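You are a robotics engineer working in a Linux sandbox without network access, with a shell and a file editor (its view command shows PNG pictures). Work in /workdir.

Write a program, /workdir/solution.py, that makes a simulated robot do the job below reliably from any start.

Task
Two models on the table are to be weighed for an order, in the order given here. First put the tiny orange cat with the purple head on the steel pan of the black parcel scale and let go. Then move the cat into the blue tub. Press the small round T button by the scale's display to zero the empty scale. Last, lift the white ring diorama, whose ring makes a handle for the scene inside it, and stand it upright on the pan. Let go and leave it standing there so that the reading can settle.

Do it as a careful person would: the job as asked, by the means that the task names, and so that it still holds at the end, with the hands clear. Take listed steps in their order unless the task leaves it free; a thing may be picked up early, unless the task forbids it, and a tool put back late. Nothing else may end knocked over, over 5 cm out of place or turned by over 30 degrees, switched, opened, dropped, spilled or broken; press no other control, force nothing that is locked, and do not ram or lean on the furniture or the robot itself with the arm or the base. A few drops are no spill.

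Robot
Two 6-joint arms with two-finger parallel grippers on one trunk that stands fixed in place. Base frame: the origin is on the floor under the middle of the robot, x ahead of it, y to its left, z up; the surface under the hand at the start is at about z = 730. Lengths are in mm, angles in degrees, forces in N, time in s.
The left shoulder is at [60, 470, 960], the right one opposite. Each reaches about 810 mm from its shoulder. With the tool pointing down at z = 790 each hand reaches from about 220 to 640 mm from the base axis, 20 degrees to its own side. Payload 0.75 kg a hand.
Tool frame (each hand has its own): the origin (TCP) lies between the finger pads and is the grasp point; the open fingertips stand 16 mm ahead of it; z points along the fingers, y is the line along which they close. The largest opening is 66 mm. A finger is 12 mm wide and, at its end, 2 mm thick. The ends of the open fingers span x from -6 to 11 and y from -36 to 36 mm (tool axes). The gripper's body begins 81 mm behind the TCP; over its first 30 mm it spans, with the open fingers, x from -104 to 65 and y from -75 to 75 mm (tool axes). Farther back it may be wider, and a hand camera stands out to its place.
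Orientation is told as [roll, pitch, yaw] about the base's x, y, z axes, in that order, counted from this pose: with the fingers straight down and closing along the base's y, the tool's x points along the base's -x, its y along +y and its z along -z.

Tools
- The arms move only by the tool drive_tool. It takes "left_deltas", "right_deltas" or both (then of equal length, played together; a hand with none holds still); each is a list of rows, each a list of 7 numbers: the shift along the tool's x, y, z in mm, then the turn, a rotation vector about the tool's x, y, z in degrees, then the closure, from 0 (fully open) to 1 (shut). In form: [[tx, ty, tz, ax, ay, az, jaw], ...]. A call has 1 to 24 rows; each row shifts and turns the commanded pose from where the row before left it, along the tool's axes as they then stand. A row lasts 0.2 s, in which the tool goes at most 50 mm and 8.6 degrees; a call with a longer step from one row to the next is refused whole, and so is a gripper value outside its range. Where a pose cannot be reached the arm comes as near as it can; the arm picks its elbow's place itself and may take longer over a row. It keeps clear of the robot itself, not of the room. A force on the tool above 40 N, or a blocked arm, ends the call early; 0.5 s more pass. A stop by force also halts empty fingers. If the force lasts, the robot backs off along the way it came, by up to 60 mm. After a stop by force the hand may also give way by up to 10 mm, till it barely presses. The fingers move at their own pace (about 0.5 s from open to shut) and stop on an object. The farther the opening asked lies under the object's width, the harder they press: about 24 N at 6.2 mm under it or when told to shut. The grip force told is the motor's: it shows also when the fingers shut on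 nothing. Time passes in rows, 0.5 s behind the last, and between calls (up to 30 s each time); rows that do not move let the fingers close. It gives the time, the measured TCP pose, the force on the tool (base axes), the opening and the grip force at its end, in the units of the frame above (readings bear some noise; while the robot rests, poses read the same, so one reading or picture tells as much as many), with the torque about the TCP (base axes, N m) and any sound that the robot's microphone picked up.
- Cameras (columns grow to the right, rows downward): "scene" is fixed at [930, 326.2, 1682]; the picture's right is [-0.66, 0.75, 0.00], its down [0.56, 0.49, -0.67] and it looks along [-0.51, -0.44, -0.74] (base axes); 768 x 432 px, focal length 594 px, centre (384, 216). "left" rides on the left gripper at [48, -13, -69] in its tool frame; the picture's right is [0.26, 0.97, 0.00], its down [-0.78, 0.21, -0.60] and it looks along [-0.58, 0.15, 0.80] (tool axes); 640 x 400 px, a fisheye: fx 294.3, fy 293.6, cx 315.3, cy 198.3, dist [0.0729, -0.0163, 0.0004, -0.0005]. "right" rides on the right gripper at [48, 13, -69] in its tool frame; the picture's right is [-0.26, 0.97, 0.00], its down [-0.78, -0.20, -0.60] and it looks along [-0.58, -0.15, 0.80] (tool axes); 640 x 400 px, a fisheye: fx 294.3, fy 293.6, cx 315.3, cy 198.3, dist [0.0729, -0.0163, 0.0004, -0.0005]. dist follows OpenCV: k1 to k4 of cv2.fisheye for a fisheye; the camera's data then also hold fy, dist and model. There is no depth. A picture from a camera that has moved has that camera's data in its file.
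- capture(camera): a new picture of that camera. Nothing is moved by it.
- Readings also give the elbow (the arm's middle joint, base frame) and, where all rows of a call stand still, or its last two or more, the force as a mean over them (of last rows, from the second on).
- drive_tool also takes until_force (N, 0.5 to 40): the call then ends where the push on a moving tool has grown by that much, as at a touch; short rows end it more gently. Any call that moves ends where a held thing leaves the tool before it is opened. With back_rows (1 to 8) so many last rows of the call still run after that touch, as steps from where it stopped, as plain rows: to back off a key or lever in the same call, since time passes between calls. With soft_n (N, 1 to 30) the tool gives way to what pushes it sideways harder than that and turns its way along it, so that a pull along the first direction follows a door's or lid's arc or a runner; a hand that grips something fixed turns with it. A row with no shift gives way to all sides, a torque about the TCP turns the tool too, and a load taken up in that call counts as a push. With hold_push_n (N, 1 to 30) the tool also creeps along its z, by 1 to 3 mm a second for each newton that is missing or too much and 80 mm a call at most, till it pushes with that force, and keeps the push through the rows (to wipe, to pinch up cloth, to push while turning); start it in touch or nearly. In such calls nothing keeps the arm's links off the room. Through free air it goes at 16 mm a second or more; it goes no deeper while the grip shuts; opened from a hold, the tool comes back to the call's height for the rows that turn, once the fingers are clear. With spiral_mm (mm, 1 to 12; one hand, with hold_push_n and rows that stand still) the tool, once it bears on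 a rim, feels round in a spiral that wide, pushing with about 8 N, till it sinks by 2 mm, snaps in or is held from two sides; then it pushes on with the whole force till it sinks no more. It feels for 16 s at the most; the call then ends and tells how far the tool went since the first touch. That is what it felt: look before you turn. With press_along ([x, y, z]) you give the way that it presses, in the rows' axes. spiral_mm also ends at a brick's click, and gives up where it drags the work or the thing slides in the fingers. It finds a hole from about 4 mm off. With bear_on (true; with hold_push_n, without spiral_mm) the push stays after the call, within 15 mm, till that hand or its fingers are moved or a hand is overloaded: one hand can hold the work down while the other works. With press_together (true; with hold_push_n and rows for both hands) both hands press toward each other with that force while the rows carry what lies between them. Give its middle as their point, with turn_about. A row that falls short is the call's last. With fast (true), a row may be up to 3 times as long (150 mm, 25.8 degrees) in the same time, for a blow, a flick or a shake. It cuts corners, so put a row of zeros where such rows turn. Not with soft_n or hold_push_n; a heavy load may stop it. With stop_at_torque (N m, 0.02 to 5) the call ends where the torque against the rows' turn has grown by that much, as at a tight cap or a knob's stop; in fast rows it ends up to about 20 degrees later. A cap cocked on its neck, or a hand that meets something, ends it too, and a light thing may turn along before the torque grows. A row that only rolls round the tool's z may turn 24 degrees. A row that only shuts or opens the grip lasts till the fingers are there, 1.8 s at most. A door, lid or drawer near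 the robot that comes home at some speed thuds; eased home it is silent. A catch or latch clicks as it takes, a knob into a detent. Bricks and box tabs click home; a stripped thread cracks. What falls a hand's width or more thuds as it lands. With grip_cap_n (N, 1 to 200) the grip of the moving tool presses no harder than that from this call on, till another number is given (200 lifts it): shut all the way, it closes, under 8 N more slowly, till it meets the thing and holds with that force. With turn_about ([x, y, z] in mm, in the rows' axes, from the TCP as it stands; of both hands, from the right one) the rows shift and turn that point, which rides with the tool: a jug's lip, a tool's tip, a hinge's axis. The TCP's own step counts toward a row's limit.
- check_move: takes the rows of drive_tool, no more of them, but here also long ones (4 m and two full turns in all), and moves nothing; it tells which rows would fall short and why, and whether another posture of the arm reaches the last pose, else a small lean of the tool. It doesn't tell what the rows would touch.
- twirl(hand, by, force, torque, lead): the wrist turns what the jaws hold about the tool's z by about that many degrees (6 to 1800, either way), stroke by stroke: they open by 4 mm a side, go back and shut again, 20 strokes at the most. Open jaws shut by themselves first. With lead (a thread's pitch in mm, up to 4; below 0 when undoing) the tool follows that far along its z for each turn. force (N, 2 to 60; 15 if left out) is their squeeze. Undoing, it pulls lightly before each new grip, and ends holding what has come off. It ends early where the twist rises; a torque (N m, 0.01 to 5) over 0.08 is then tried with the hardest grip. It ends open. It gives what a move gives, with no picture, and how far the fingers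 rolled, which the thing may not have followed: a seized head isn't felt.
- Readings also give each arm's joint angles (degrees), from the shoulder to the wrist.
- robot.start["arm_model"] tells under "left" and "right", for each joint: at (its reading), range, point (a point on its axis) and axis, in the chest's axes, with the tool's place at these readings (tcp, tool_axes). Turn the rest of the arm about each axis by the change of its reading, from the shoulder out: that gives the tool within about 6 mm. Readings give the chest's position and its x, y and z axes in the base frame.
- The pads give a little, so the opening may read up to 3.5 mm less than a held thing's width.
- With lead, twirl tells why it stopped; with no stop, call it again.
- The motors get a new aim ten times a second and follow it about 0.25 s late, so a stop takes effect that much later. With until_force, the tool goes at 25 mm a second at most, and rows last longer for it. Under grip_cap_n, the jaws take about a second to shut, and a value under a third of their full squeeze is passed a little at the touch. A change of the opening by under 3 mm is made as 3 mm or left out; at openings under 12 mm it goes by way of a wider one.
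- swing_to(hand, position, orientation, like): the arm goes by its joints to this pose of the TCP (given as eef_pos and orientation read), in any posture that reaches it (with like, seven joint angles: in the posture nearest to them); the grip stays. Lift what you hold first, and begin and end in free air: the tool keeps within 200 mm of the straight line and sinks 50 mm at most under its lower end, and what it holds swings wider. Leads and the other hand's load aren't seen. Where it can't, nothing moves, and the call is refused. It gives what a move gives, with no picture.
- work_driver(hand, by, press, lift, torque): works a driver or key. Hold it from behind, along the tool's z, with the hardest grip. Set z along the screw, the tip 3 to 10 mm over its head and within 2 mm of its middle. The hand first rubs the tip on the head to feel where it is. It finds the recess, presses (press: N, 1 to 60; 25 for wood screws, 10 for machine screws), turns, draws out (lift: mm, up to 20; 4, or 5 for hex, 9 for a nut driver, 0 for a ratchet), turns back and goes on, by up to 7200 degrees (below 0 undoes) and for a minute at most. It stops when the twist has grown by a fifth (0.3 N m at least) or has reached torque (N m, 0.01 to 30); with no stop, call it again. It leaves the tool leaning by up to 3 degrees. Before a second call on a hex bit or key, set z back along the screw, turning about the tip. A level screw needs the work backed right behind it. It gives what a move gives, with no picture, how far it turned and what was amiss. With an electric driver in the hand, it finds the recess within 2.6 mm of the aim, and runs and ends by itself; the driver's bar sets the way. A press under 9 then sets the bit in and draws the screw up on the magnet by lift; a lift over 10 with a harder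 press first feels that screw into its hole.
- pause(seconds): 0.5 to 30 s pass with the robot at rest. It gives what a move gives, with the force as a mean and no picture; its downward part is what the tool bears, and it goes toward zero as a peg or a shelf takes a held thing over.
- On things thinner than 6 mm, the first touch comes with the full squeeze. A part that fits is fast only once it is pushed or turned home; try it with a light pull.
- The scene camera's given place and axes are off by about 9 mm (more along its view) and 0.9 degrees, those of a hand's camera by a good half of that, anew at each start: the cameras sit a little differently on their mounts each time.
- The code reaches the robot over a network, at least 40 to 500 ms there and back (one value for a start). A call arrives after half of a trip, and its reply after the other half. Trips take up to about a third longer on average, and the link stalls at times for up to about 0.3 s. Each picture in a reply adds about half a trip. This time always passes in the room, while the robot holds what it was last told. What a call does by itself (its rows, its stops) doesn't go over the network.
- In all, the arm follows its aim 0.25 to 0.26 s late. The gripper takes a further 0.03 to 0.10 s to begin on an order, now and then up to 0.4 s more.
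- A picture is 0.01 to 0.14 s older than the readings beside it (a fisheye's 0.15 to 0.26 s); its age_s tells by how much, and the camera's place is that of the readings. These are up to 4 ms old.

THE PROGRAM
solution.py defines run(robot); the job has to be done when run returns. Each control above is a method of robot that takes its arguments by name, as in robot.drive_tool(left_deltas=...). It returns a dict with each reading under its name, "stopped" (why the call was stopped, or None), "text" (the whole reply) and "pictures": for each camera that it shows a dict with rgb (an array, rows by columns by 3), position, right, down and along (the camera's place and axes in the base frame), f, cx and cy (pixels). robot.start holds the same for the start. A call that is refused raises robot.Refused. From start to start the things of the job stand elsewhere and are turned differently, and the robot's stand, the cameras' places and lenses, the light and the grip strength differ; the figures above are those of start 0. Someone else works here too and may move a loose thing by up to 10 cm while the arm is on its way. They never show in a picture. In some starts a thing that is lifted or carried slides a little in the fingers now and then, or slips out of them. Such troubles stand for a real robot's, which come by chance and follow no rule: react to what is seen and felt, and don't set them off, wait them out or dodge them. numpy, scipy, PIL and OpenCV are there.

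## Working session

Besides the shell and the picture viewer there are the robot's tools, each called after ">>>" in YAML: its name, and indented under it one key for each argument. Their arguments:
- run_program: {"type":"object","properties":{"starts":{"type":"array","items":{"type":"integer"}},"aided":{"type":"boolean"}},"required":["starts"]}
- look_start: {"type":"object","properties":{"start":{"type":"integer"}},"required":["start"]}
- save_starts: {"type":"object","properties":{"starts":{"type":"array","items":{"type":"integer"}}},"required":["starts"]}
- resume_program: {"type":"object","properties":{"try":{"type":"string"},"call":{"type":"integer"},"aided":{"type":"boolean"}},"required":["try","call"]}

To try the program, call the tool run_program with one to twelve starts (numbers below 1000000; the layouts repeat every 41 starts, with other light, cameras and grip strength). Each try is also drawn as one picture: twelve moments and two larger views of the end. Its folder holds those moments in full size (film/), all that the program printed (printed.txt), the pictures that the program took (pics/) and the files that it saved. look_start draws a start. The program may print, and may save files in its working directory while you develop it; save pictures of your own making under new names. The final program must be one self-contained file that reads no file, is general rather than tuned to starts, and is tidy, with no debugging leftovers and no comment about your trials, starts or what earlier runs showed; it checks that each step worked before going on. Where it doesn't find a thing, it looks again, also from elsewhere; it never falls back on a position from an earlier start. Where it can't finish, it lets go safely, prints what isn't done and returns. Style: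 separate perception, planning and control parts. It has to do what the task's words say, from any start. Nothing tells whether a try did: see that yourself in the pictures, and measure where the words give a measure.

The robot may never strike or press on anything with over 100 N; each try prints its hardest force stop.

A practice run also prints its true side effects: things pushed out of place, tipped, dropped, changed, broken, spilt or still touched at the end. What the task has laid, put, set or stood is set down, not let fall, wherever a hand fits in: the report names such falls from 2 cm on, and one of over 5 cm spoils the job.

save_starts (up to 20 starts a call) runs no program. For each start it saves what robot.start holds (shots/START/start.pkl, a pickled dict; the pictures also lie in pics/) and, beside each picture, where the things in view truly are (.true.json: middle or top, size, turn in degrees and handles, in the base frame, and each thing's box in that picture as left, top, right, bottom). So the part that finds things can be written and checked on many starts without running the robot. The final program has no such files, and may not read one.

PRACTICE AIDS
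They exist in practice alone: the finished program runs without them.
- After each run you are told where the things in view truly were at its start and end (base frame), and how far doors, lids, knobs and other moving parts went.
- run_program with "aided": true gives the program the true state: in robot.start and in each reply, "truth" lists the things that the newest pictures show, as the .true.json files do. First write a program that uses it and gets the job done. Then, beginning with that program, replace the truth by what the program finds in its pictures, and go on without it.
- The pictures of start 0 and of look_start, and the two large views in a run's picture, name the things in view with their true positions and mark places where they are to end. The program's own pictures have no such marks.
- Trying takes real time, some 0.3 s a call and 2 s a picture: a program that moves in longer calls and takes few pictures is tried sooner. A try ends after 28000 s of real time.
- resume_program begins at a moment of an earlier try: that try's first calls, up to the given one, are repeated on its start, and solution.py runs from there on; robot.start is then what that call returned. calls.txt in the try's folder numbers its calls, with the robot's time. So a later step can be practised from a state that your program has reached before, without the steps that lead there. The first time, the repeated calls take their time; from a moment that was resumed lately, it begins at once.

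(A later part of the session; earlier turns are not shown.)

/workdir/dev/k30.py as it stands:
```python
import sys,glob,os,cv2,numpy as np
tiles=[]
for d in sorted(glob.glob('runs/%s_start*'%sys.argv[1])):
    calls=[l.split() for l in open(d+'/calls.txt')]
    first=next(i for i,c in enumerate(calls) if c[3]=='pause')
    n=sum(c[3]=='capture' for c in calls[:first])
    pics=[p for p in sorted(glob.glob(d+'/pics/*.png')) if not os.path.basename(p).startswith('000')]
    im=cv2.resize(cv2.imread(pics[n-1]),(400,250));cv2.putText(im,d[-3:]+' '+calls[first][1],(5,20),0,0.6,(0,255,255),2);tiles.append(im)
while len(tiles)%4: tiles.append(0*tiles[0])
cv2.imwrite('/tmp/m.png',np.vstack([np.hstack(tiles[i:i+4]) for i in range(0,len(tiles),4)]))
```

View /tmp/m.png

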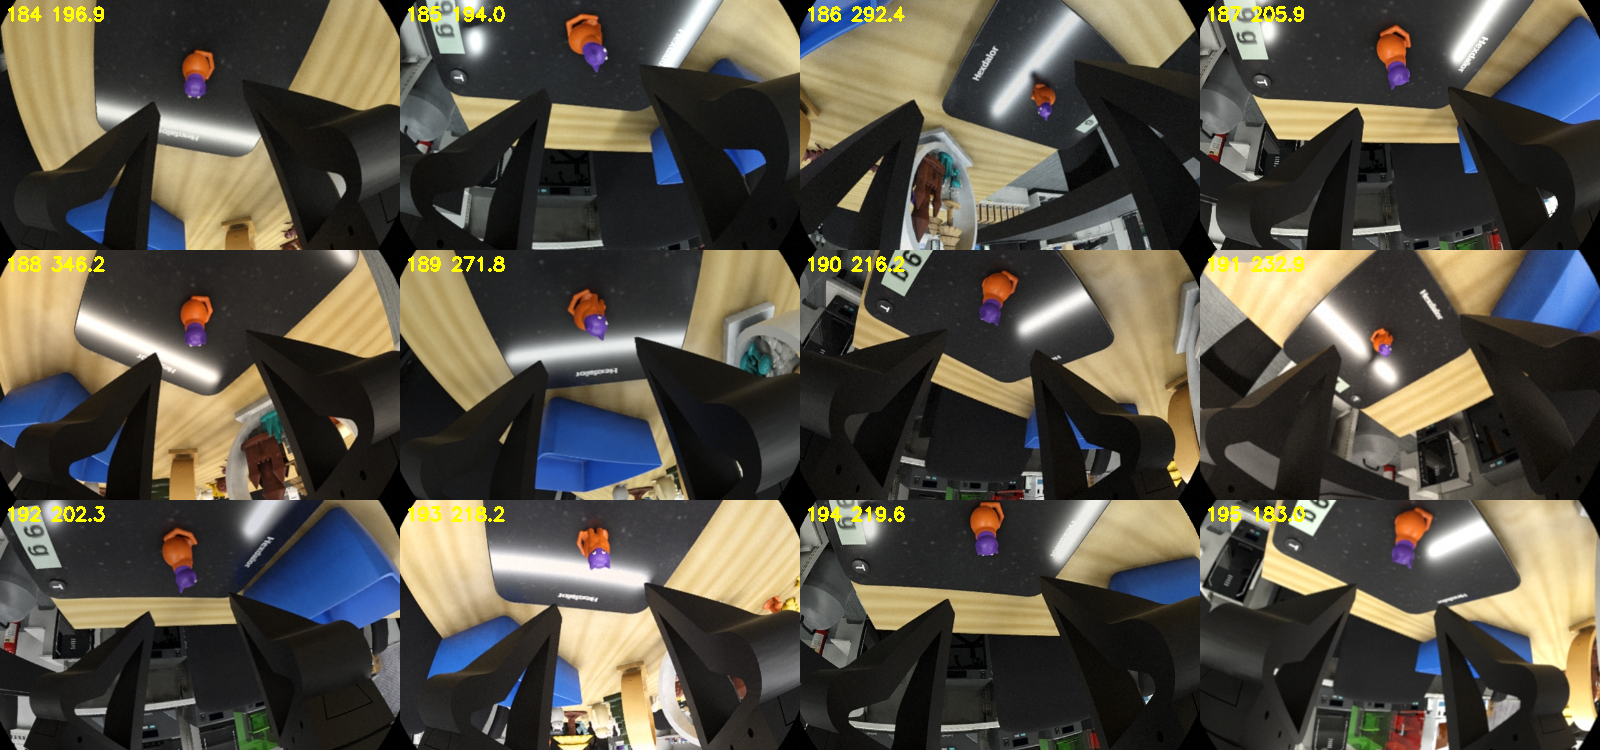

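>>> run_program:
  starts: [196,197,198,199,200,201,202,203,204,205,206,207]

```text
start 196: the program ran to its end; ended at 450 s after 195 calls; force stops 0; side effects: none; picture: runs/029_start196/film.png
truly, at the start (base frame, mm): model cat middle [371.0, 160.0, 750.0], turned 152.0 degrees; parcel scale pan top [487.0, -221.0, 748.0], turned -90.0 degrees; sorting tub middle [744.0, -260.0, 770.0], turned -64.0 degrees; parcel scale tare button middle [383.0, -276.0, 749.0], slid to -0.0 (shut 0.0, open 2.0); ring diorama middle [481.0, -39.0, 829.0], turned 173.0 degrees; model turtle middle [436.0, 142.0, 738.0], turned -121.0 degrees; model mushroom middle [514.0, 123.0, 761.0], turned -105.0 degrees; model penguin middle [435.0, 199.0, 747.0], turned -144.0 degrees; model frog middle [500.0, 189.0, 745.0], turned -142.0 degrees; parcel scale middle [469.0, -221.0, 739.0], turned -90.0 degrees; model crystal middle [545.0, 229.0, 751.0], turned -139.0 degrees; first jointed lizard sixth link middle [660.0, 101.0, 735.0], turned to -14.0 degrees (shut -30.0, open 30.0); second jointed lizard sixth link middle [694.0, 69.0, 735.0], turned to -14.0 degrees (shut -30.0, open 30.0); first jointed lizard fifth link middle [687.0, 113.0, 736.0], turned to -22.0 degrees (shut -30.0, open 30.0)
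truly, at the end (base frame, mm): model cat middle [703.0, -260.0, 754.0], turned -52.0 degrees; parcel scale pan top [487.0, -221.0, 748.0], turned -90.0 degrees; sorting tub middle [744.0, -260.0, 770.0], turned -64.0 degrees; parcel scale tare button middle [383.0, -276.0, 749.0], slid to -0.0 (shut 0.0, open 2.0); ring diorama middle [488.0, -221.0, 847.0], turned 119.0 degrees; parcel scale middle [469.0, -221.0, 739.0], turned -90.0 degrees; model penguin middle [435.0, 199.0, 747.0], turned -144.0 degrees; model crystal middle [545.0, 229.0, 751.0], turned -139.0 degrees; model frog middle [500.0, 189.0, 745.0], turned -142.0 degrees; model turtle middle [436.0, 142.0, 738.0], turned -121.0 degrees
truly, parts that move: parcel scale tare button slides from 0 (shut) to 2 (open) mm: -0 at the start, -0 to 2 on the way, -0 at the end; first jointed lizard sixth link turns from -30 (shut) to 30 (open) degrees: -14 at the start, -14 to -14 on the way, -14 at the end; second jointed lizard sixth link turns from -30 (shut) to 30 (open) degrees: -14 at the start, -14 to -14 on the way, -14 at the end; first jointed lizard fifth link turns from -30 (shut) to 30 (open) degrees: -22 at the start, -22 to -22 on the way, -22 at the end; second jointed lizard fifth link turns from -30 (shut) to 30 (open) degrees: -22 at the start, -22 to -22 on the way, -22 at the end; first jointed lizard fourth link turns from -30 (shut) to 30 (open) degrees: -16 at the start, -16 to -16 on the way, -16 at the end; first jointed lizard third link turns from -30 (shut) to 30 (open) degrees: 8 at the start, 8 to 8 on the way, 8 at the end; first jointed lizard second link turns from -30 (shut) to 30 (open) degrees: 18 at the start, 18 to 18 on the way, 18 at the end

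start 197: the program ran to its end; ended at 494 s after 211 calls; force stops 0; side effects: none; picture: runs/029_start197/film.png
truly, at the start (base frame, mm): model cat middle [332.0, 221.0, 750.0], turned 4.0 degrees; parcel scale pan top [438.0, -170.0, 748.0], turned -90.0 degrees; sorting tub middle [771.0, -283.0, 770.0], turned 154.0 degrees; parcel scale tare button middle [334.0, -225.0, 749.0], slid to -0.0 (shut 0.0, open 2.0); ring diorama middle [480.0, 16.0, 829.0], turned 32.0 degrees; model mushroom middle [465.0, 173.0, 761.0], turned -105.0 degrees; model turtle middle [386.0, 192.0, 738.0], turned -121.0 degrees; model penguin middle [385.0, 250.0, 747.0], turned -144.0 degrees; model frog middle [450.0, 240.0, 745.0], turned -142.0 degrees; parcel scale middle [420.0, -170.0, 739.0], turned -90.0 degrees; model crystal middle [495.0, 279.0, 751.0], turned -139.0 degrees; first jointed lizard sixth link middle [610.0, 152.0, 735.0], turned to -14.0 degrees (shut -30.0, open 30.0); second jointed lizard sixth link middle [645.0, 120.0, 735.0], turned to -14.0 degrees (shut -30.0, open 30.0); first jointed lizard fifth link middle [638.0, 164.0, 736.0], turned to -22.0 degrees (shut -30.0, open 30.0); second jointed lizard fifth link middle [672.0, 121.0, 735.0], turned to -22.0 degrees (shut -30.0, open 30.0); first jointed lizard fourth link middle [660.0, 183.0, 736.0], turned to -16.0 degrees (shut -30.0, open 30.0)
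truly, at the end (base frame, mm): model cat middle [678.0, -346.0, 744.0], turned 171.0 degrees; parcel scale pan top [438.0, -170.0, 748.0], turned -90.0 degrees; sorting tub middle [770.0, -284.0, 770.0], turned 154.0 degrees; parcel scale tare button middle [334.0, -225.0, 749.0], slid to -0.0 (shut 0.0, open 2.0); ring diorama middle [441.0, -170.0, 847.0], turned -60.0 degrees; model penguin middle [385.0, 250.0, 747.0], turned -144.0 degrees; model crystal middle [495.0, 279.0, 751.0], turned -139.0 degrees; model frog middle [450.0, 240.0, 745.0], turned -142.0 degrees; model turtle middle [386.0, 192.0, 738.0], turned -121.0 degrees; model mushroom middle [465.0, 173.0, 761.0], turned -105.0 degrees; parcel scale middle [420.0, -170.0, 739.0], turned -90.0 degrees
truly, parts that move: parcel scale tare button slides from 0 (shut) to 2 (open) mm: -0 at the start, -0 to 2 on the way, -0 at the end; first jointed lizard sixth link turns from -30 (shut) to 30 (open) degrees: -14 at the start, -14 to -14 on the way, -14 at the end; second jointed lizard sixth link turns from -30 (shut) to 30 (open) degrees: -14 at the start, -14 to -14 on the way, -14 at the end; first jointed lizard fifth link turns from -30 (shut) to 30 (open) degrees: -22 at the start, -22 to -22 on the way, -22 at the end; second jointed lizard fifth link turns from -30 (shut) to 30 (open) degrees: -22 at the start, -22 to -22 on the way, -22 at the end; first jointed lizard fourth link turns from -30 (shut) to 30 (open) degrees: -16 at the start, -16 to -16 on the way, -16 at the end; second jointed lizard fourth link turns from -30 (shut) to 30 (open) degrees: -16 at the start, -16 to -16 on the way, -16 at the end; first jointed lizard third link turns from -30 (shut) to 30 (open) degrees: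 8 at the start, 8 to 8 on the way, 8 at the end
Trying again: the cat is not where it was

start 198: the program ran to its end; ended at 394 s after 173 calls; force stops 0; side effects: none; picture: runs/029_start198/film.png
truly, at the start (base frame, mm): model cat middle [317.0, 98.0, 750.0], turned -161.0 degrees; parcel scale pan top [438.0, -170.0, 748.0], turned -90.0 degrees; sorting tub middle [689.0, -218.0, 770.0], turned -95.0 degrees; parcel scale tare button middle [334.0, -225.0, 749.0], slid to -0.0 (shut 0.0, open 2.0); ring diorama middle [543.0, 4.0, 829.0], turned -177.0 degrees; model mushroom middle [465.0, 173.0, 761.0], turned -105.0 degrees; model turtle middle [386.0, 192.0, 738.0], turned -121.0 degrees; parcel scale middle [420.0, -170.0, 739.0], turned -90.0 degrees; model penguin middle [385.0, 250.0, 747.0], turned -144.0 degrees; model frog middle [450.0, 240.0, 745.0], turned -142.0 degrees; model crystal middle [495.0, 279.0, 751.0], turned -139.0 degrees; first jointed lizard sixth link middle [610.0, 152.0, 735.0], turned to -14.0 degrees (shut -30.0, open 30.0); second jointed lizard sixth link middle [645.0, 120.0, 735.0], turned to -14.0 degrees (shut -30.0, open 30.0); first jointed lizard fifth link middle [638.0, 164.0, 736.0], turned to -22.0 degrees (shut -30.0, open 30.0); second jointed lizard fifth link middle [672.0, 121.0, 735.0], turned to -22.0 degrees (shut -30.0, open 30.0); first jointed lizard fourth link middle [660.0, 183.0, 736.0], turned to -16.0 degrees (shut -30.0, open 30.0)
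truly, at the end (base frame, mm): model cat middle [694.0, -181.0, 754.0], turned -38.0 degrees; parcel scale pan top [438.0, -170.0, 748.0], turned -90.0 degrees; sorting tub middle [690.0, -218.0, 770.0], turned -95.0 degrees; parcel scale tare button middle [334.0, -225.0, 749.0], slid to -0.0 (shut 0.0, open 2.0); ring diorama middle [441.0, -168.0, 847.0], turned 120.0 degrees; model penguin middle [385.0, 250.0, 747.0], turned -144.0 degrees; model crystal middle [495.0, 279.0, 751.0], turned -139.0 degrees; model frog middle [450.0, 240.0, 745.0], turned -142.0 degrees; model turtle middle [386.0, 192.0, 738.0], turned -121.0 degrees; model mushroom middle [465.0, 173.0, 761.0], turned -105.0 degrees; parcel scale middle [420.0, -170.0, 739.0], turned -90.0 degrees
truly, parts that move: parcel scale tare button slides from 0 (shut) to 2 (open) mm: -0 at the start, -0 to 2 on the way, -0 at the end; first jointed lizard sixth link turns from -30 (shut) to 30 (open) degrees: -14 at the start, -14 to -14 on the way, -14 at the end; second jointed lizard sixth link turns from -30 (shut) to 30 (open) degrees: -14 at the start, -14 to -14 on the way, -14 at the end; first jointed lizard fifth link turns from -30 (shut) to 30 (open) degrees: -22 at the start, -22 to -22 on the way, -22 at the end; second jointed lizard fifth link turns from -30 (shut) to 30 (open) degrees: -22 at the start, -22 to -22 on the way, -22 at the end; first jointed lizard fourth link turns from -30 (shut) to 30 (open) degrees: -16 at the start, -16 to -16 on the way, -16 at the end; first jointed lizard third link turns from -30 (shut) to 30 (open) degrees: 8 at the start, 8 to 8 on the way, 8 at the end; first jointed lizard second link turns from -30 (shut) to 30 (open) degrees: 18 at the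 start, 18 to 18 on the way, 18 at the end

start 199: the program ran to its end; ended at 498 s after 196 calls; force stops 0; side effects: none; picture: runs/029_start199/film.png
truly, at the start (base frame, mm): model cat middle [279.0, 262.0, 750.0], turned -14.0 degrees; parcel scale pan top [388.0, -170.0, 748.0], turned -90.0 degrees; sorting tub middle [676.0, -229.0, 770.0], turned 1.0 degrees; parcel scale tare button middle [284.0, -225.0, 749.0], slid to -0.0 (shut 0.0, open 2.0); ring diorama middle [396.0, -21.0, 829.0], turned -1.0 degrees; parcel scale middle [370.0, -170.0, 739.0], turned -90.0 degrees; model mushroom middle [415.0, 173.0, 761.0], turned -105.0 degrees; model turtle middle [336.0, 192.0, 738.0], turned -121.0 degrees; model penguin middle [335.0, 250.0, 747.0], turned -144.0 degrees; model frog middle [400.0, 240.0, 745.0], turned -142.0 degrees; model crystal middle [445.0, 279.0, 751.0], turned -139.0 degrees; first jointed lizard sixth link middle [560.0, 152.0, 735.0], turned to -14.0 degrees (shut -30.0, open 30.0)
truly, at the end (base frame, mm): model cat middle [711.0, -229.0, 754.0], turned -19.0 degrees; parcel scale pan top [388.0, -170.0, 748.0], turned -90.0 degrees; sorting tub middle [676.0, -229.0, 770.0], turned 1.0 degrees; parcel scale tare button middle [284.0, -225.0, 749.0], slid to -0.0 (shut 0.0, open 2.0); ring diorama middle [390.0, -171.0, 847.0], turned -99.0 degrees; model crystal middle [445.0, 279.0, 751.0], turned -139.0 degrees; model penguin middle [335.0, 250.0, 747.0], turned -144.0 degrees; model frog middle [400.0, 240.0, 745.0], turned -142.0 degrees; model turtle middle [336.0, 192.0, 738.0], turned -121.0 degrees; model mushroom middle [415.0, 173.0, 761.0], turned -105.0 degrees; parcel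 scale middle [370.0, -170.0, 739.0], turned -90.0 degrees
truly, parts that move: parcel scale tare button slides from 0 (shut) to 2 (open) mm: -0 at the start, -0 to 2 on the way, -0 at the end; first jointed lizard sixth link turns from -30 (shut) to 30 (open) degrees: -14 at the start, -14 to -14 on the way, -14 at the end; first jointed lizard fifth link turns from -30 (shut) to 30 (open) degrees: -22 at the start, -22 to -22 on the way, -22 at the end; first jointed lizard fourth link turns from -30 (shut) to 30 (open) degrees: -16 at the start, -16 to -16 on the way, -16 at the end; first jointed lizard third link turns from -30 (shut) to 30 (open) degrees: 8 at the start, 8 to 8 on the way, 8 at the end; first jointed lizard second link turns from -30 (shut) to 30 (open) degrees: 18 at the start, 18 to 18 on the way, 18 at the end; second jointed lizard sixth link turns from -30 (shut) to 30 (open) degrees: -14 at the start, -14 to -14 on the way, -14 at the end; second jointed lizard fifth link turns from -30 (shut) to 30 (open) degrees: -22 at the start, -22 to -22 on the way, -22 at the end

start 200: the program ran to its end; ended at 427 s after 186 calls; force stops 0; side effects: none; picture: runs/029_start200/film.png
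truly, at the start (base frame, mm): model cat middle [341.0, 83.0, 750.0], turned -42.0 degrees; parcel scale pan top [388.0, -170.0, 748.0], turned -90.0 degrees; sorting tub middle [718.0, -214.0, 770.0], turned 104.0 degrees; parcel scale tare button middle [284.0, -225.0, 749.0], slid to -0.0 (shut 0.0, open 2.0); ring diorama middle [417.0, -39.0, 829.0], turned 1.0 degrees; model mushroom middle [415.0, 173.0, 761.0], turned -105.0 degrees; parcel scale middle [370.0, -170.0, 739.0], turned -90.0 degrees; model turtle middle [336.0, 192.0, 738.0], turned -121.0 degrees; model frog middle [400.0, 240.0, 745.0], turned -142.0 degrees; model penguin middle [335.0, 250.0, 747.0], turned -144.0 degrees; first jointed lizard sixth link middle [560.0, 152.0, 735.0], turned to -14.0 degrees (shut -30.0, open 30.0); second jointed lizard sixth link middle [595.0, 120.0, 735.0], turned to -14.0 degrees (shut -30.0, open 30.0); model crystal middle [445.0, 279.0, 751.0], turned -139.0 degrees; first jointed lizard fifth link middle [588.0, 164.0, 736.0], turned to -22.0 degrees (shut -30.0, open 30.0); second jointed lizard fifth link middle [622.0, 121.0, 735.0], turned to -22.0 degrees (shut -30.0, open 30.0); first jointed lizard fourth link middle [610.0, 183.0, 736.0], turned to -16.0 degrees (shut -30.0, open 30.0)
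truly, at the end (base frame, mm): model cat middle [671.0, -242.0, 754.0], turned 107.0 degrees; parcel scale pan top [388.0, -170.0, 748.0], turned -90.0 degrees; sorting tub middle [718.0, -214.0, 770.0], turned 104.0 degrees; parcel scale tare button middle [284.0, -225.0, 749.0], slid to -0.0 (shut 0.0, open 2.0); ring diorama middle [386.0, -171.0, 847.0], turned -100.0 degrees; model crystal middle [445.0, 279.0, 751.0], turned -139.0 degrees; model penguin middle [335.0, 250.0, 747.0], turned -144.0 degrees; model frog middle [400.0, 240.0, 745.0], turned -142.0 degrees; model turtle middle [336.0, 192.0, 738.0], turned -121.0 degrees; model mushroom middle [415.0, 173.0, 761.0], turned -105.0 degrees; parcel scale middle [370.0, -170.0, 739.0], turned -90.0 degrees
truly, parts that move: parcel scale tare button slides from 0 (shut) to 2 (open) mm: -0 at the start, -0 to 2 on the way, -0 at the end; first jointed lizard sixth link turns from -30 (shut) to 30 (open) degrees: -14 at the start, -14 to -14 on the way, -14 at the end; second jointed lizard sixth link turns from -30 (shut) to 30 (open) degrees: -14 at the start, -14 to -14 on the way, -14 at the end; first jointed lizard fifth link turns from -30 (shut) to 30 (open) degrees: -22 at the start, -22 to -22 on the way, -22 at the end; second jointed lizard fifth link turns from -30 (shut) to 30 (open) degrees: -22 at the start, -22 to -22 on the way, -22 at the end; first jointed lizard fourth link turns from -30 (shut) to 30 (open) degrees: -16 at the start, -16 to -16 on the way, -16 at the end; first jointed lizard third link turns from -30 (shut) to 30 (open) degrees: 8 at the start, 8 to 8 on the way, 8 at the end; first jointed lizard second link turns from -30 (shut) to 30 (open) degrees: 18 at the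 start, 18 to 18 on the way, 18 at the end

start 201: the program ran to its end; ended at 449 s after 184 calls; force stops 0; side effects: none; picture: runs/029_start201/film.png
truly, at the start (base frame, mm): model cat middle [261.0, 143.0, 750.0], turned -94.0 degrees; parcel scale pan top [388.0, -170.0, 748.0], turned -90.0 degrees; sorting tub middle [650.0, -224.0, 770.0], turned 16.0 degrees; parcel scale tare button middle [284.0, -225.0, 749.0], slid to -0.0 (shut 0.0, open 2.0); ring diorama middle [431.0, 6.0, 829.0], turned 25.0 degrees; model mushroom middle [415.0, 173.0, 761.0], turned -105.0 degrees; parcel scale middle [370.0, -170.0, 739.0], turned -90.0 degrees; model turtle middle [336.0, 192.0, 738.0], turned -121.0 degrees; model penguin middle [335.0, 250.0, 747.0], turned -144.0 degrees; model frog middle [400.0, 240.0, 745.0], turned -142.0 degrees; model crystal middle [445.0, 279.0, 751.0], turned -139.0 degrees; first jointed lizard sixth link middle [560.0, 152.0, 735.0], turned to -14.0 degrees (shut -30.0, open 30.0)
truly, at the end (base frame, mm): model cat middle [695.0, -234.0, 754.0], turned -176.0 degrees; parcel scale pan top [388.0, -170.0, 748.0], turned -90.0 degrees; sorting tub middle [650.0, -224.0, 770.0], turned 16.0 degrees; parcel scale tare button middle [284.0, -225.0, 749.0], slid to -0.0 (shut 0.0, open 2.0); ring diorama middle [386.0, -165.0, 847.0], turned -70.0 degrees; model crystal middle [445.0, 279.0, 751.0], turned -139.0 degrees; model penguin middle [335.0, 250.0, 747.0], turned -144.0 degrees; model frog middle [400.0, 240.0, 745.0], turned -142.0 degrees; model turtle middle [336.0, 192.0, 738.0], turned -121.0 degrees; model mushroom middle [415.0, 173.0, 761.0], turned -105.0 degrees; parcel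 scale middle [370.0, -170.0, 739.0], turned -90.0 degrees
truly, parts that move: parcel scale tare button slides from 0 (shut) to 2 (open) mm: -0 at the start, -0 to 2 on the way, -0 at the end; first jointed lizard sixth link turns from -30 (shut) to 30 (open) degrees: -14 at the start, -14 to -14 on the way, -14 at the end; first jointed lizard second link turns from -30 (shut) to 30 (open) degrees: 18 at the start, 18 to 18 on the way, 18 at the end; first jointed lizard fifth link turns from -30 (shut) to 30 (open) degrees: -22 at the start, -22 to -22 on the way, -22 at the end; first jointed lizard third link turns from -30 (shut) to 30 (open) degrees: 8 at the start, 8 to 8 on the way, 8 at the end; first jointed lizard fourth link turns from -30 (shut) to 30 (open) degrees: -16 at the start, -16 to -16 on the way, -16 at the end; second jointed lizard sixth link turns from -30 (shut) to 30 (open) degrees: -14 at the start, -14 to -14 on the way, -14 at the end; second jointed lizard fifth link turns from -30 (shut) to 30 (open) degrees: -22 at the start, -22 to -22 on the way, -22 at the end

start 202: the program ran to its end; ended at 440 s after 184 calls; force stops 0; side effects: none; picture: runs/029_start202/film.png
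truly, at the start (base frame, mm): model cat middle [354.0, 105.0, 750.0], turned 32.0 degrees; parcel scale pan top [438.0, -170.0, 748.0], turned -90.0 degrees; sorting tub middle [746.0, -306.0, 770.0], turned -99.0 degrees; parcel scale tare button middle [334.0, -225.0, 749.0], slid to -0.0 (shut 0.0, open 2.0); ring diorama middle [549.0, 62.0, 829.0], turned 158.0 degrees; parcel scale middle [420.0, -170.0, 739.0], turned -90.0 degrees; model mushroom middle [465.0, 173.0, 761.0], turned -105.0 degrees; model turtle middle [386.0, 192.0, 738.0], turned -121.0 degrees; model penguin middle [385.0, 250.0, 747.0], turned -144.0 degrees; model frog middle [450.0, 240.0, 745.0], turned -142.0 degrees; model crystal middle [495.0, 279.0, 751.0], turned -139.0 degrees
truly, at the end (base frame, mm): model cat middle [706.0, -301.0, 754.0], turned -8.0 degrees; parcel scale pan top [438.0, -170.0, 748.0], turned -90.0 degrees; sorting tub middle [746.0, -306.0, 770.0], turned -99.0 degrees; parcel scale tare button middle [334.0, -225.0, 749.0], slid to -0.0 (shut 0.0, open 2.0); ring diorama middle [433.0, -163.0, 847.0], turned 110.0 degrees; model penguin middle [385.0, 250.0, 747.0], turned -144.0 degrees; model crystal middle [495.0, 279.0, 751.0], turned -139.0 degrees; model frog middle [450.0, 240.0, 745.0], turned -142.0 degrees; model turtle middle [386.0, 192.0, 738.0], turned -121.0 degrees; model mushroom middle [465.0, 173.0, 761.0], turned -105.0 degrees; parcel scale middle [420.0, -170.0, 739.0], turned -90.0 degrees
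truly, parts that move: parcel scale tare button slides from 0 (shut) to 2 (open) mm: -0 at the start, -0 to 2 on the way, -0 at the end; first jointed lizard sixth link turns from -30 (shut) to 30 (open) degrees: -14 at the start, -14 to -14 on the way, -14 at the end; first jointed lizard fourth link turns from -30 (shut) to 30 (open) degrees: -16 at the start, -16 to -16 on the way, -16 at the end; first jointed lizard third link turns from -30 (shut) to 30 (open) degrees: 8 at the start, 8 to 8 on the way, 8 at the end; first jointed lizard second link turns from -30 (shut) to 30 (open) degrees: 18 at the start, 18 to 18 on the way, 18 at the end; second jointed lizard sixth link turns from -30 (shut) to 30 (open) degrees: -14 at the start, -14 to -14 on the way, -14 at the end; second jointed lizard fifth link turns from -30 (shut) to 30 (open) degrees: -22 at the start, -22 to -22 on the way, -22 at the end; second jointed lizard fourth link turns from -30 (shut) to 30 (open) degrees: -16 at the start, -16 to -16 on the way, -16 at the end

start 203: the program ran to its end; ended at 465 s after 198 calls; force stops 0; side effects: none; picture: runs/029_start203/film.png
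truly, at the start (base frame, mm): model cat middle [332.0, 67.0, 750.0], turned -149.0 degrees; parcel scale pan top [438.0, -170.0, 748.0], turned -90.0 degrees; sorting tub middle [710.0, -263.0, 770.0], turned -45.0 degrees; parcel scale tare button middle [334.0, -225.0, 749.0], slid to -0.0 (shut 0.0, open 2.0); ring diorama middle [461.0, 6.0, 829.0], turned -17.0 degrees; model turtle middle [386.0, 192.0, 738.0], turned -121.0 degrees; model mushroom middle [465.0, 173.0, 761.0], turned -105.0 degrees; model penguin middle [385.0, 250.0, 747.0], turned -144.0 degrees; parcel scale middle [420.0, -170.0, 739.0], turned -90.0 degrees; model frog middle [450.0, 240.0, 745.0], turned -142.0 degrees; model crystal middle [495.0, 279.0, 751.0], turned -139.0 degrees
truly, at the end (base frame, mm): model cat middle [707.0, -294.0, 754.0], turned 15.0 degrees; parcel scale pan top [438.0, -170.0, 748.0], turned -90.0 degrees; sorting tub middle [710.0, -263.0, 770.0], turned -45.0 degrees; parcel scale tare button middle [334.0, -225.0, 749.0], slid to -0.0 (shut 0.0, open 2.0); ring diorama middle [438.0, -161.0, 847.0], turned -70.0 degrees; model penguin middle [385.0, 250.0, 747.0], turned -144.0 degrees; model crystal middle [495.0, 279.0, 751.0], turned -139.0 degrees; model frog middle [450.0, 240.0, 745.0], turned -142.0 degrees; model turtle middle [386.0, 192.0, 738.0], turned -121.0 degrees; model mushroom middle [465.0, 173.0, 761.0], turned -105.0 degrees; parcel scale middle [420.0, -170.0, 739.0], turned -90.0 degrees
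truly, parts that move: parcel scale tare button slides from 0 (shut) to 2 (open) mm: -0 at the start, -0 to 2 on the way, -0 at the end; first jointed lizard sixth link turns from -30 (shut) to 30 (open) degrees: -14 at the start, -14 to -14 on the way, -14 at the end; first jointed lizard fifth link turns from -30 (shut) to 30 (open) degrees: -22 at the start, -22 to -22 on the way, -22 at the end; second jointed lizard sixth link turns from -30 (shut) to 30 (open) degrees: -14 at the start, -14 to -14 on the way, -14 at the end; second jointed lizard fifth link turns from -30 (shut) to 30 (open) degrees: -22 at the start, -22 to -22 on the way, -22 at the end; fifth office chair seat turns from 0 (shut) to 360 (open) degrees: 0 at the start, 0 to 0 on the way, 0 at the end; second jointed lizard fourth link turns from -30 (shut) to 30 (open) degrees: -16 at the start, -16 to -16 on the way, -16 at the end; first jointed lizard fourth link turns from -30 (shut) to 30 (open) degrees: -16 at the start, -16 to -16 on the way, -16 at the end

start 204: the program ran to its end; ended at 528 s after 229 calls; force stops 0; side effects: none; picture: runs/029_start204/film.png
truly, at the start (base frame, mm): model cat middle [279.0, 151.0, 750.0], turned -80.0 degrees; parcel scale pan top [388.0, -220.0, 748.0], turned -90.0 degrees; sorting tub middle [716.0, -324.0, 770.0], turned 145.0 degrees; parcel scale tare button middle [284.0, -275.0, 749.0], slid to -0.0 (shut 0.0, open 2.0); ring diorama middle [465.0, -19.0, 829.0], turned 163.0 degrees; model mushroom middle [415.0, 123.0, 761.0], turned -105.0 degrees; model turtle middle [336.0, 142.0, 738.0], turned -121.0 degrees; model penguin middle [335.0, 200.0, 747.0], turned -144.0 degrees; model frog middle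 [400.0, 190.0, 745.0], turned -142.0 degrees; parcel scale middle [370.0, -220.0, 739.0], turned -90.0 degrees; model crystal middle [445.0, 229.0, 751.0], turned -139.0 degrees; first jointed lizard sixth link middle [560.0, 102.0, 735.0], turned to -14.0 degrees (shut -30.0, open 30.0); second jointed lizard sixth link middle [595.0, 70.0, 735.0], turned to -14.0 degrees (shut -30.0, open 30.0); first jointed lizard fifth link middle [588.0, 114.0, 736.0], turned to -22.0 degrees (shut -30.0, open 30.0); second jointed lizard fifth link middle [622.0, 71.0, 735.0], turned to -22.0 degrees (shut -30.0, open 30.0); first jointed lizard fourth link middle [610.0, 133.0, 736.0], turned to -16.0 degrees (shut -30.0, open 30.0)
truly, at the end (base frame, mm): model cat middle [746.0, -342.0, 754.0], turned 133.0 degrees; parcel scale pan top [388.0, -220.0, 748.0], turned -90.0 degrees; sorting tub middle [717.0, -325.0, 770.0], turned 145.0 degrees; parcel scale tare button middle [284.0, -275.0, 749.0], slid to -0.0 (shut 0.0, open 2.0); ring diorama middle [390.0, -222.0, 847.0], turned 111.0 degrees; parcel scale middle [370.0, -220.0, 739.0], turned -90.0 degrees; model crystal middle [445.0, 229.0, 751.0], turned -139.0 degrees; model penguin middle [335.0, 200.0, 747.0], turned -144.0 degrees; model frog middle [400.0, 190.0, 745.0], turned -142.0 degrees; model turtle middle [336.0, 142.0, 738.0], turned -121.0 degrees; model mushroom middle [415.0, 123.0, 761.0], turned -105.0 degrees
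truly, parts that move: parcel scale tare button slides from 0 (shut) to 2 (open) mm: -0 at the start, -0 to 2 on the way, -0 at the end; first jointed lizard sixth link turns from -30 (shut) to 30 (open) degrees: -14 at the start, -14 to -14 on the way, -14 at the end; second jointed lizard sixth link turns from -30 (shut) to 30 (open) degrees: -14 at the start, -14 to -14 on the way, -14 at the end; first jointed lizard fifth link turns from -30 (shut) to 30 (open) degrees: -22 at the start, -22 to -22 on the way, -22 at the end; second jointed lizard fifth link turns from -30 (shut) to 30 (open) degrees: -22 at the start, -22 to -22 on the way, -22 at the end; first jointed lizard fourth link turns from -30 (shut) to 30 (open) degrees: -16 at the start, -16 to -16 on the way, -16 at the end; first jointed lizard second link turns from -30 (shut) to 30 (open) degrees: 18 at the start, 18 to 18 on the way, 18 at the end; first jointed lizard third link turns from -30 (shut) to 30 (open) degrees: 8 at the start, 8 to 8 on the way, 8 at the end

start 205: the program ran to its end; ended at 452 s after 175 calls; force stops 0; side effects: none; picture: runs/029_start205/film.png
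truly, at the start (base frame, mm): model cat middle [329.0, 164.0, 750.0], turned 49.0 degrees; parcel scale pan top [438.0, -220.0, 748.0], turned -90.0 degrees; sorting tub middle [748.0, -259.0, 770.0], turned -85.0 degrees; parcel scale tare button middle [334.0, -275.0, 749.0], slid to -0.0 (shut 0.0, open 2.0); ring diorama middle [504.0, 32.0, 829.0], turned 4.0 degrees; parcel scale middle [420.0, -220.0, 739.0], turned -90.0 degrees; model turtle middle [386.0, 142.0, 738.0], turned -121.0 degrees; model mushroom middle [465.0, 123.0, 761.0], turned -105.0 degrees; model penguin middle [385.0, 200.0, 747.0], turned -144.0 degrees; model frog middle [450.0, 190.0, 745.0], turned -142.0 degrees; model crystal middle [495.0, 229.0, 751.0], turned -139.0 degrees; first jointed lizard sixth link middle [610.0, 102.0, 735.0], turned to -14.0 degrees (shut -30.0, open 30.0)
truly, at the end (base frame, mm): model cat middle [699.0, -279.0, 754.0], turned 33.0 degrees; parcel scale pan top [438.0, -220.0, 748.0], turned -90.0 degrees; sorting tub middle [748.0, -259.0, 770.0], turned -85.0 degrees; parcel scale tare button middle [334.0, -275.0, 749.0], slid to -0.0 (shut 0.0, open 2.0); ring diorama middle [438.0, -220.0, 847.0], turned -70.0 degrees; parcel scale middle [420.0, -220.0, 739.0], turned -90.0 degrees; model penguin middle [385.0, 200.0, 747.0], turned -144.0 degrees; model crystal middle [495.0, 229.0, 751.0], turned -139.0 degrees; model frog middle [450.0, 190.0, 745.0], turned -142.0 degrees; model turtle middle [386.0, 142.0, 738.0], turned -121.0 degrees; model mushroom middle [465.0, 123.0, 761.0], turned -105.0 degrees
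truly, parts that move: parcel scale tare button slides from 0 (shut) to 2 (open) mm: -0 at the start, -0 to 2 on the way, -0 at the end; first jointed lizard sixth link turns from -30 (shut) to 30 (open) degrees: -14 at the start, -14 to -14 on the way, -14 at the end; first jointed lizard fifth link turns from -30 (shut) to 30 (open) degrees: -22 at the start, -22 to -22 on the way, -22 at the end; second jointed lizard fourth link turns from -30 (shut) to 30 (open) degrees: -16 at the start, -16 to -16 on the way, -16 at the end; second jointed lizard sixth link turns from -30 (shut) to 30 (open) degrees: -14 at the start, -14 to -14 on the way, -14 at the end; second jointed lizard fifth link turns from -30 (shut) to 30 (open) degrees: -22 at the start, -22 to -22 on the way, -22 at the end; first jointed lizard fourth link turns from -30 (shut) to 30 (open) degrees: -16 at the start, -16 to -16 on the way, -16 at the end; first jointed lizard third link turns from -30 (shut) to 30 (open) degrees: 8 at the start, 8 to 8 on the way, 8 at the end

start 206: the program ran to its end; ended at 432 s after 177 calls; force stops 0; side effects: none; picture: runs/029_start206/film.png
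truly, at the start (base frame, mm): model cat middle [378.0, -3.0, 750.0], turned 83.0 degrees; parcel scale pan top [438.0, -170.0, 748.0], turned -90.0 degrees; sorting tub middle [736.0, -272.0, 770.0], turned 79.0 degrees; parcel scale tare button middle [334.0, -225.0, 749.0], slid to -0.0 (shut 0.0, open 2.0); ring diorama middle [566.0, 12.0, 829.0], turned 39.0 degrees; parcel scale middle [420.0, -170.0, 739.0], turned -90.0 degrees; model mushroom middle [465.0, 173.0, 761.0], turned -105.0 degrees; model turtle middle [386.0, 192.0, 738.0], turned -121.0 degrees; model penguin middle [385.0, 250.0, 747.0], turned -144.0 degrees; model frog middle [450.0, 240.0, 745.0], turned -142.0 degrees
truly, at the end (base frame, mm): model cat middle [661.0, -275.0, 754.0], turned 122.0 degrees; parcel scale pan top [438.0, -170.0, 748.0], turned -90.0 degrees; sorting tub middle [736.0, -272.0, 770.0], turned 79.0 degrees; parcel scale tare button middle [334.0, -225.0, 749.0], slid to -0.0 (shut 0.0, open 2.0); ring diorama middle [440.0, -167.0, 847.0], turned -59.0 degrees; model penguin middle [385.0, 250.0, 747.0], turned -144.0 degrees; model crystal middle [495.0, 279.0, 751.0], turned -139.0 degrees; model frog middle [450.0, 240.0, 745.0], turned -142.0 degrees; model turtle middle [386.0, 192.0, 738.0], turned -121.0 degrees; model mushroom middle [465.0, 173.0, 761.0], turned -105.0 degrees; parcel scale middle [420.0, -170.0, 739.0], turned -90.0 degrees
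truly, parts that move: parcel scale tare button slides from 0 (shut) to 2 (open) mm: -0 at the start, -0 to 2 on the way, -0 at the end; first jointed lizard sixth link turns from -30 (shut) to 30 (open) degrees: -14 at the start, -14 to -14 on the way, -14 at the end; first jointed lizard fifth link turns from -30 (shut) to 30 (open) degrees: -22 at the start, -22 to -22 on the way, -22 at the end; second jointed lizard sixth link turns from -30 (shut) to 30 (open) degrees: -14 at the start, -14 to -14 on the way, -14 at the end; second jointed lizard fifth link turns from -30 (shut) to 30 (open) degrees: -22 at the start, -22 to -22 on the way, -22 at the end; first jointed lizard fourth link turns from -30 (shut) to 30 (open) degrees: -16 at the start, -16 to -16 on the way, -16 at the end; first jointed lizard third link turns from -30 (shut) to 30 (open) degrees: 8 at the start, 8 to 8 on the way, 8 at the end; first jointed lizard second link turns from -30 (shut) to 30 (open) degrees: 18 at the start, 18 to 18 on the way, 18 at the end

start 207: the program ran to its end; ended at 577 s after 228 calls; force stops 0; side effects: none; picture: runs/029_start207/film.png
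truly, at the start (base frame, mm): model cat middle [423.0, 107.0, 750.0], turned -165.0 degrees; parcel scale pan top [438.0, -170.0, 748.0], turned -90.0 degrees; sorting tub middle [680.0, -291.0, 770.0], turned 11.0 degrees; parcel scale tare button middle [334.0, -225.0, 749.0], slid to -0.0 (shut 0.0, open 2.0); ring diorama middle [547.0, 4.0, 829.0], turned 8.0 degrees; model mushroom middle [465.0, 173.0, 761.0], turned -105.0 degrees; model turtle middle [386.0, 192.0, 738.0], turned -121.0 degrees; model penguin middle [385.0, 250.0, 747.0], turned -144.0 degrees; model frog middle [450.0, 240.0, 745.0], turned -142.0 degrees; parcel scale middle [420.0, -170.0, 739.0], turned -90.0 degrees; model crystal middle [495.0, 279.0, 751.0], turned -139.0 degrees; first jointed lizard sixth link middle [610.0, 152.0, 735.0], turned to -14.0 degrees (shut -30.0, open 30.0); second jointed lizard sixth link middle [645.0, 120.0, 735.0], turned to -14.0 degrees (shut -30.0, open 30.0); first jointed lizard fifth link middle [638.0, 164.0, 736.0], turned to -22.0 degrees (shut -30.0, open 30.0); second jointed lizard fifth link middle [672.0, 121.0, 735.0], turned to -22.0 degrees (shut -30.0, open 30.0); first jointed lizard fourth link middle [660.0, 183.0, 736.0], turned to -16.0 degrees (shut -30.0, open 30.0)
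truly, at the end (base frame, mm): model cat middle [721.0, -301.0, 754.0], turned -19.0 degrees; parcel scale pan top [438.0, -170.0, 748.0], turned -90.0 degrees; sorting tub middle [682.0, -290.0, 770.0], turned 12.0 degrees; parcel scale tare button middle [334.0, -225.0, 749.0], slid to -0.0 (shut 0.0, open 2.0); ring diorama middle [437.0, -167.0, 847.0], turned -59.0 degrees; model penguin middle [385.0, 250.0, 747.0], turned -144.0 degrees; model crystal middle [495.0, 279.0, 751.0], turned -139.0 degrees; model frog middle [450.0, 240.0, 745.0], turned -142.0 degrees; model turtle middle [386.0, 192.0, 738.0], turned -121.0 degrees; model mushroom middle [465.0, 173.0, 761.0], turned -105.0 degrees; parcel scale middle [420.0, -170.0, 739.0], turned -90.0 degrees
truly, parts that move: parcel scale tare button slides from 0 (shut) to 2 (open) mm: -0 at the start, -0 to 2 on the way, -0 at the end; first jointed lizard sixth link turns from -30 (shut) to 30 (open) degrees: -14 at the start, -14 to -14 on the way, -14 at the end; second jointed lizard sixth link turns from -30 (shut) to 30 (open) degrees: -14 at the start, -14 to -14 on the way, -14 at the end; first jointed lizard fifth link turns from -30 (shut) to 30 (open) degrees: -22 at the start, -22 to -22 on the way, -22 at the end; second jointed lizard fifth link turns from -30 (shut) to 30 (open) degrees: -22 at the start, -22 to -22 on the way, -22 at the end; first jointed lizard fourth link turns from -30 (shut) to 30 (open) degrees: -16 at the start, -16 to -16 on the way, -16 at the end; first jointed lizard third link turns from -30 (shut) to 30 (open) degrees: 8 at the start, 8 to 8 on the way, 8 at the end; first jointed lizard second link turns from -30 (shut) to 30 (open) degrees: 18 at the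 start, 18 to 18 on the way, 18 at the end
Trying again: stopped in row 7 (right hand): the held thing left the tool; the commanded pose is now the measured one
Trying again: stopped in row 8 (right hand): the held thing left the tool; the commanded pose is now the measured one
```

```bash
cd /workdir && python3 dev/k30.py 029; grep -n "pause\|swing_to" runs/029_start207/calls.txt; cat runs/029_start207/printed.txt | cut -c1-160; md5sum solution.py runs/029_start207/solution.py runs/028_start184/solution.py
```

```text
1:1 5.4 s swing_to
4:4 16.0 s swing_to
68:68 190.6 s pause
113:113 299.9 s pause
152:152 381.2 s swing_to
180:180 458.2 s swing_to
226:226 566.5 s pause
Trying again: stopped in row 7 (right hand): the held thing left the tool; the commanded pose is now the measured one
Trying again: stopped in row 8 (right hand): the held thing left the tool; the commanded pose is now the measured one
de1a9e7603c7b52c7c868447a70a54ac  solution.py
de1a9e7603c7b52c7c868447a70a54ac  runs/029_start207/solution.py
de1a9e7603c7b52c7c868447a70a54ac  runs/028_start184/solution.py
```

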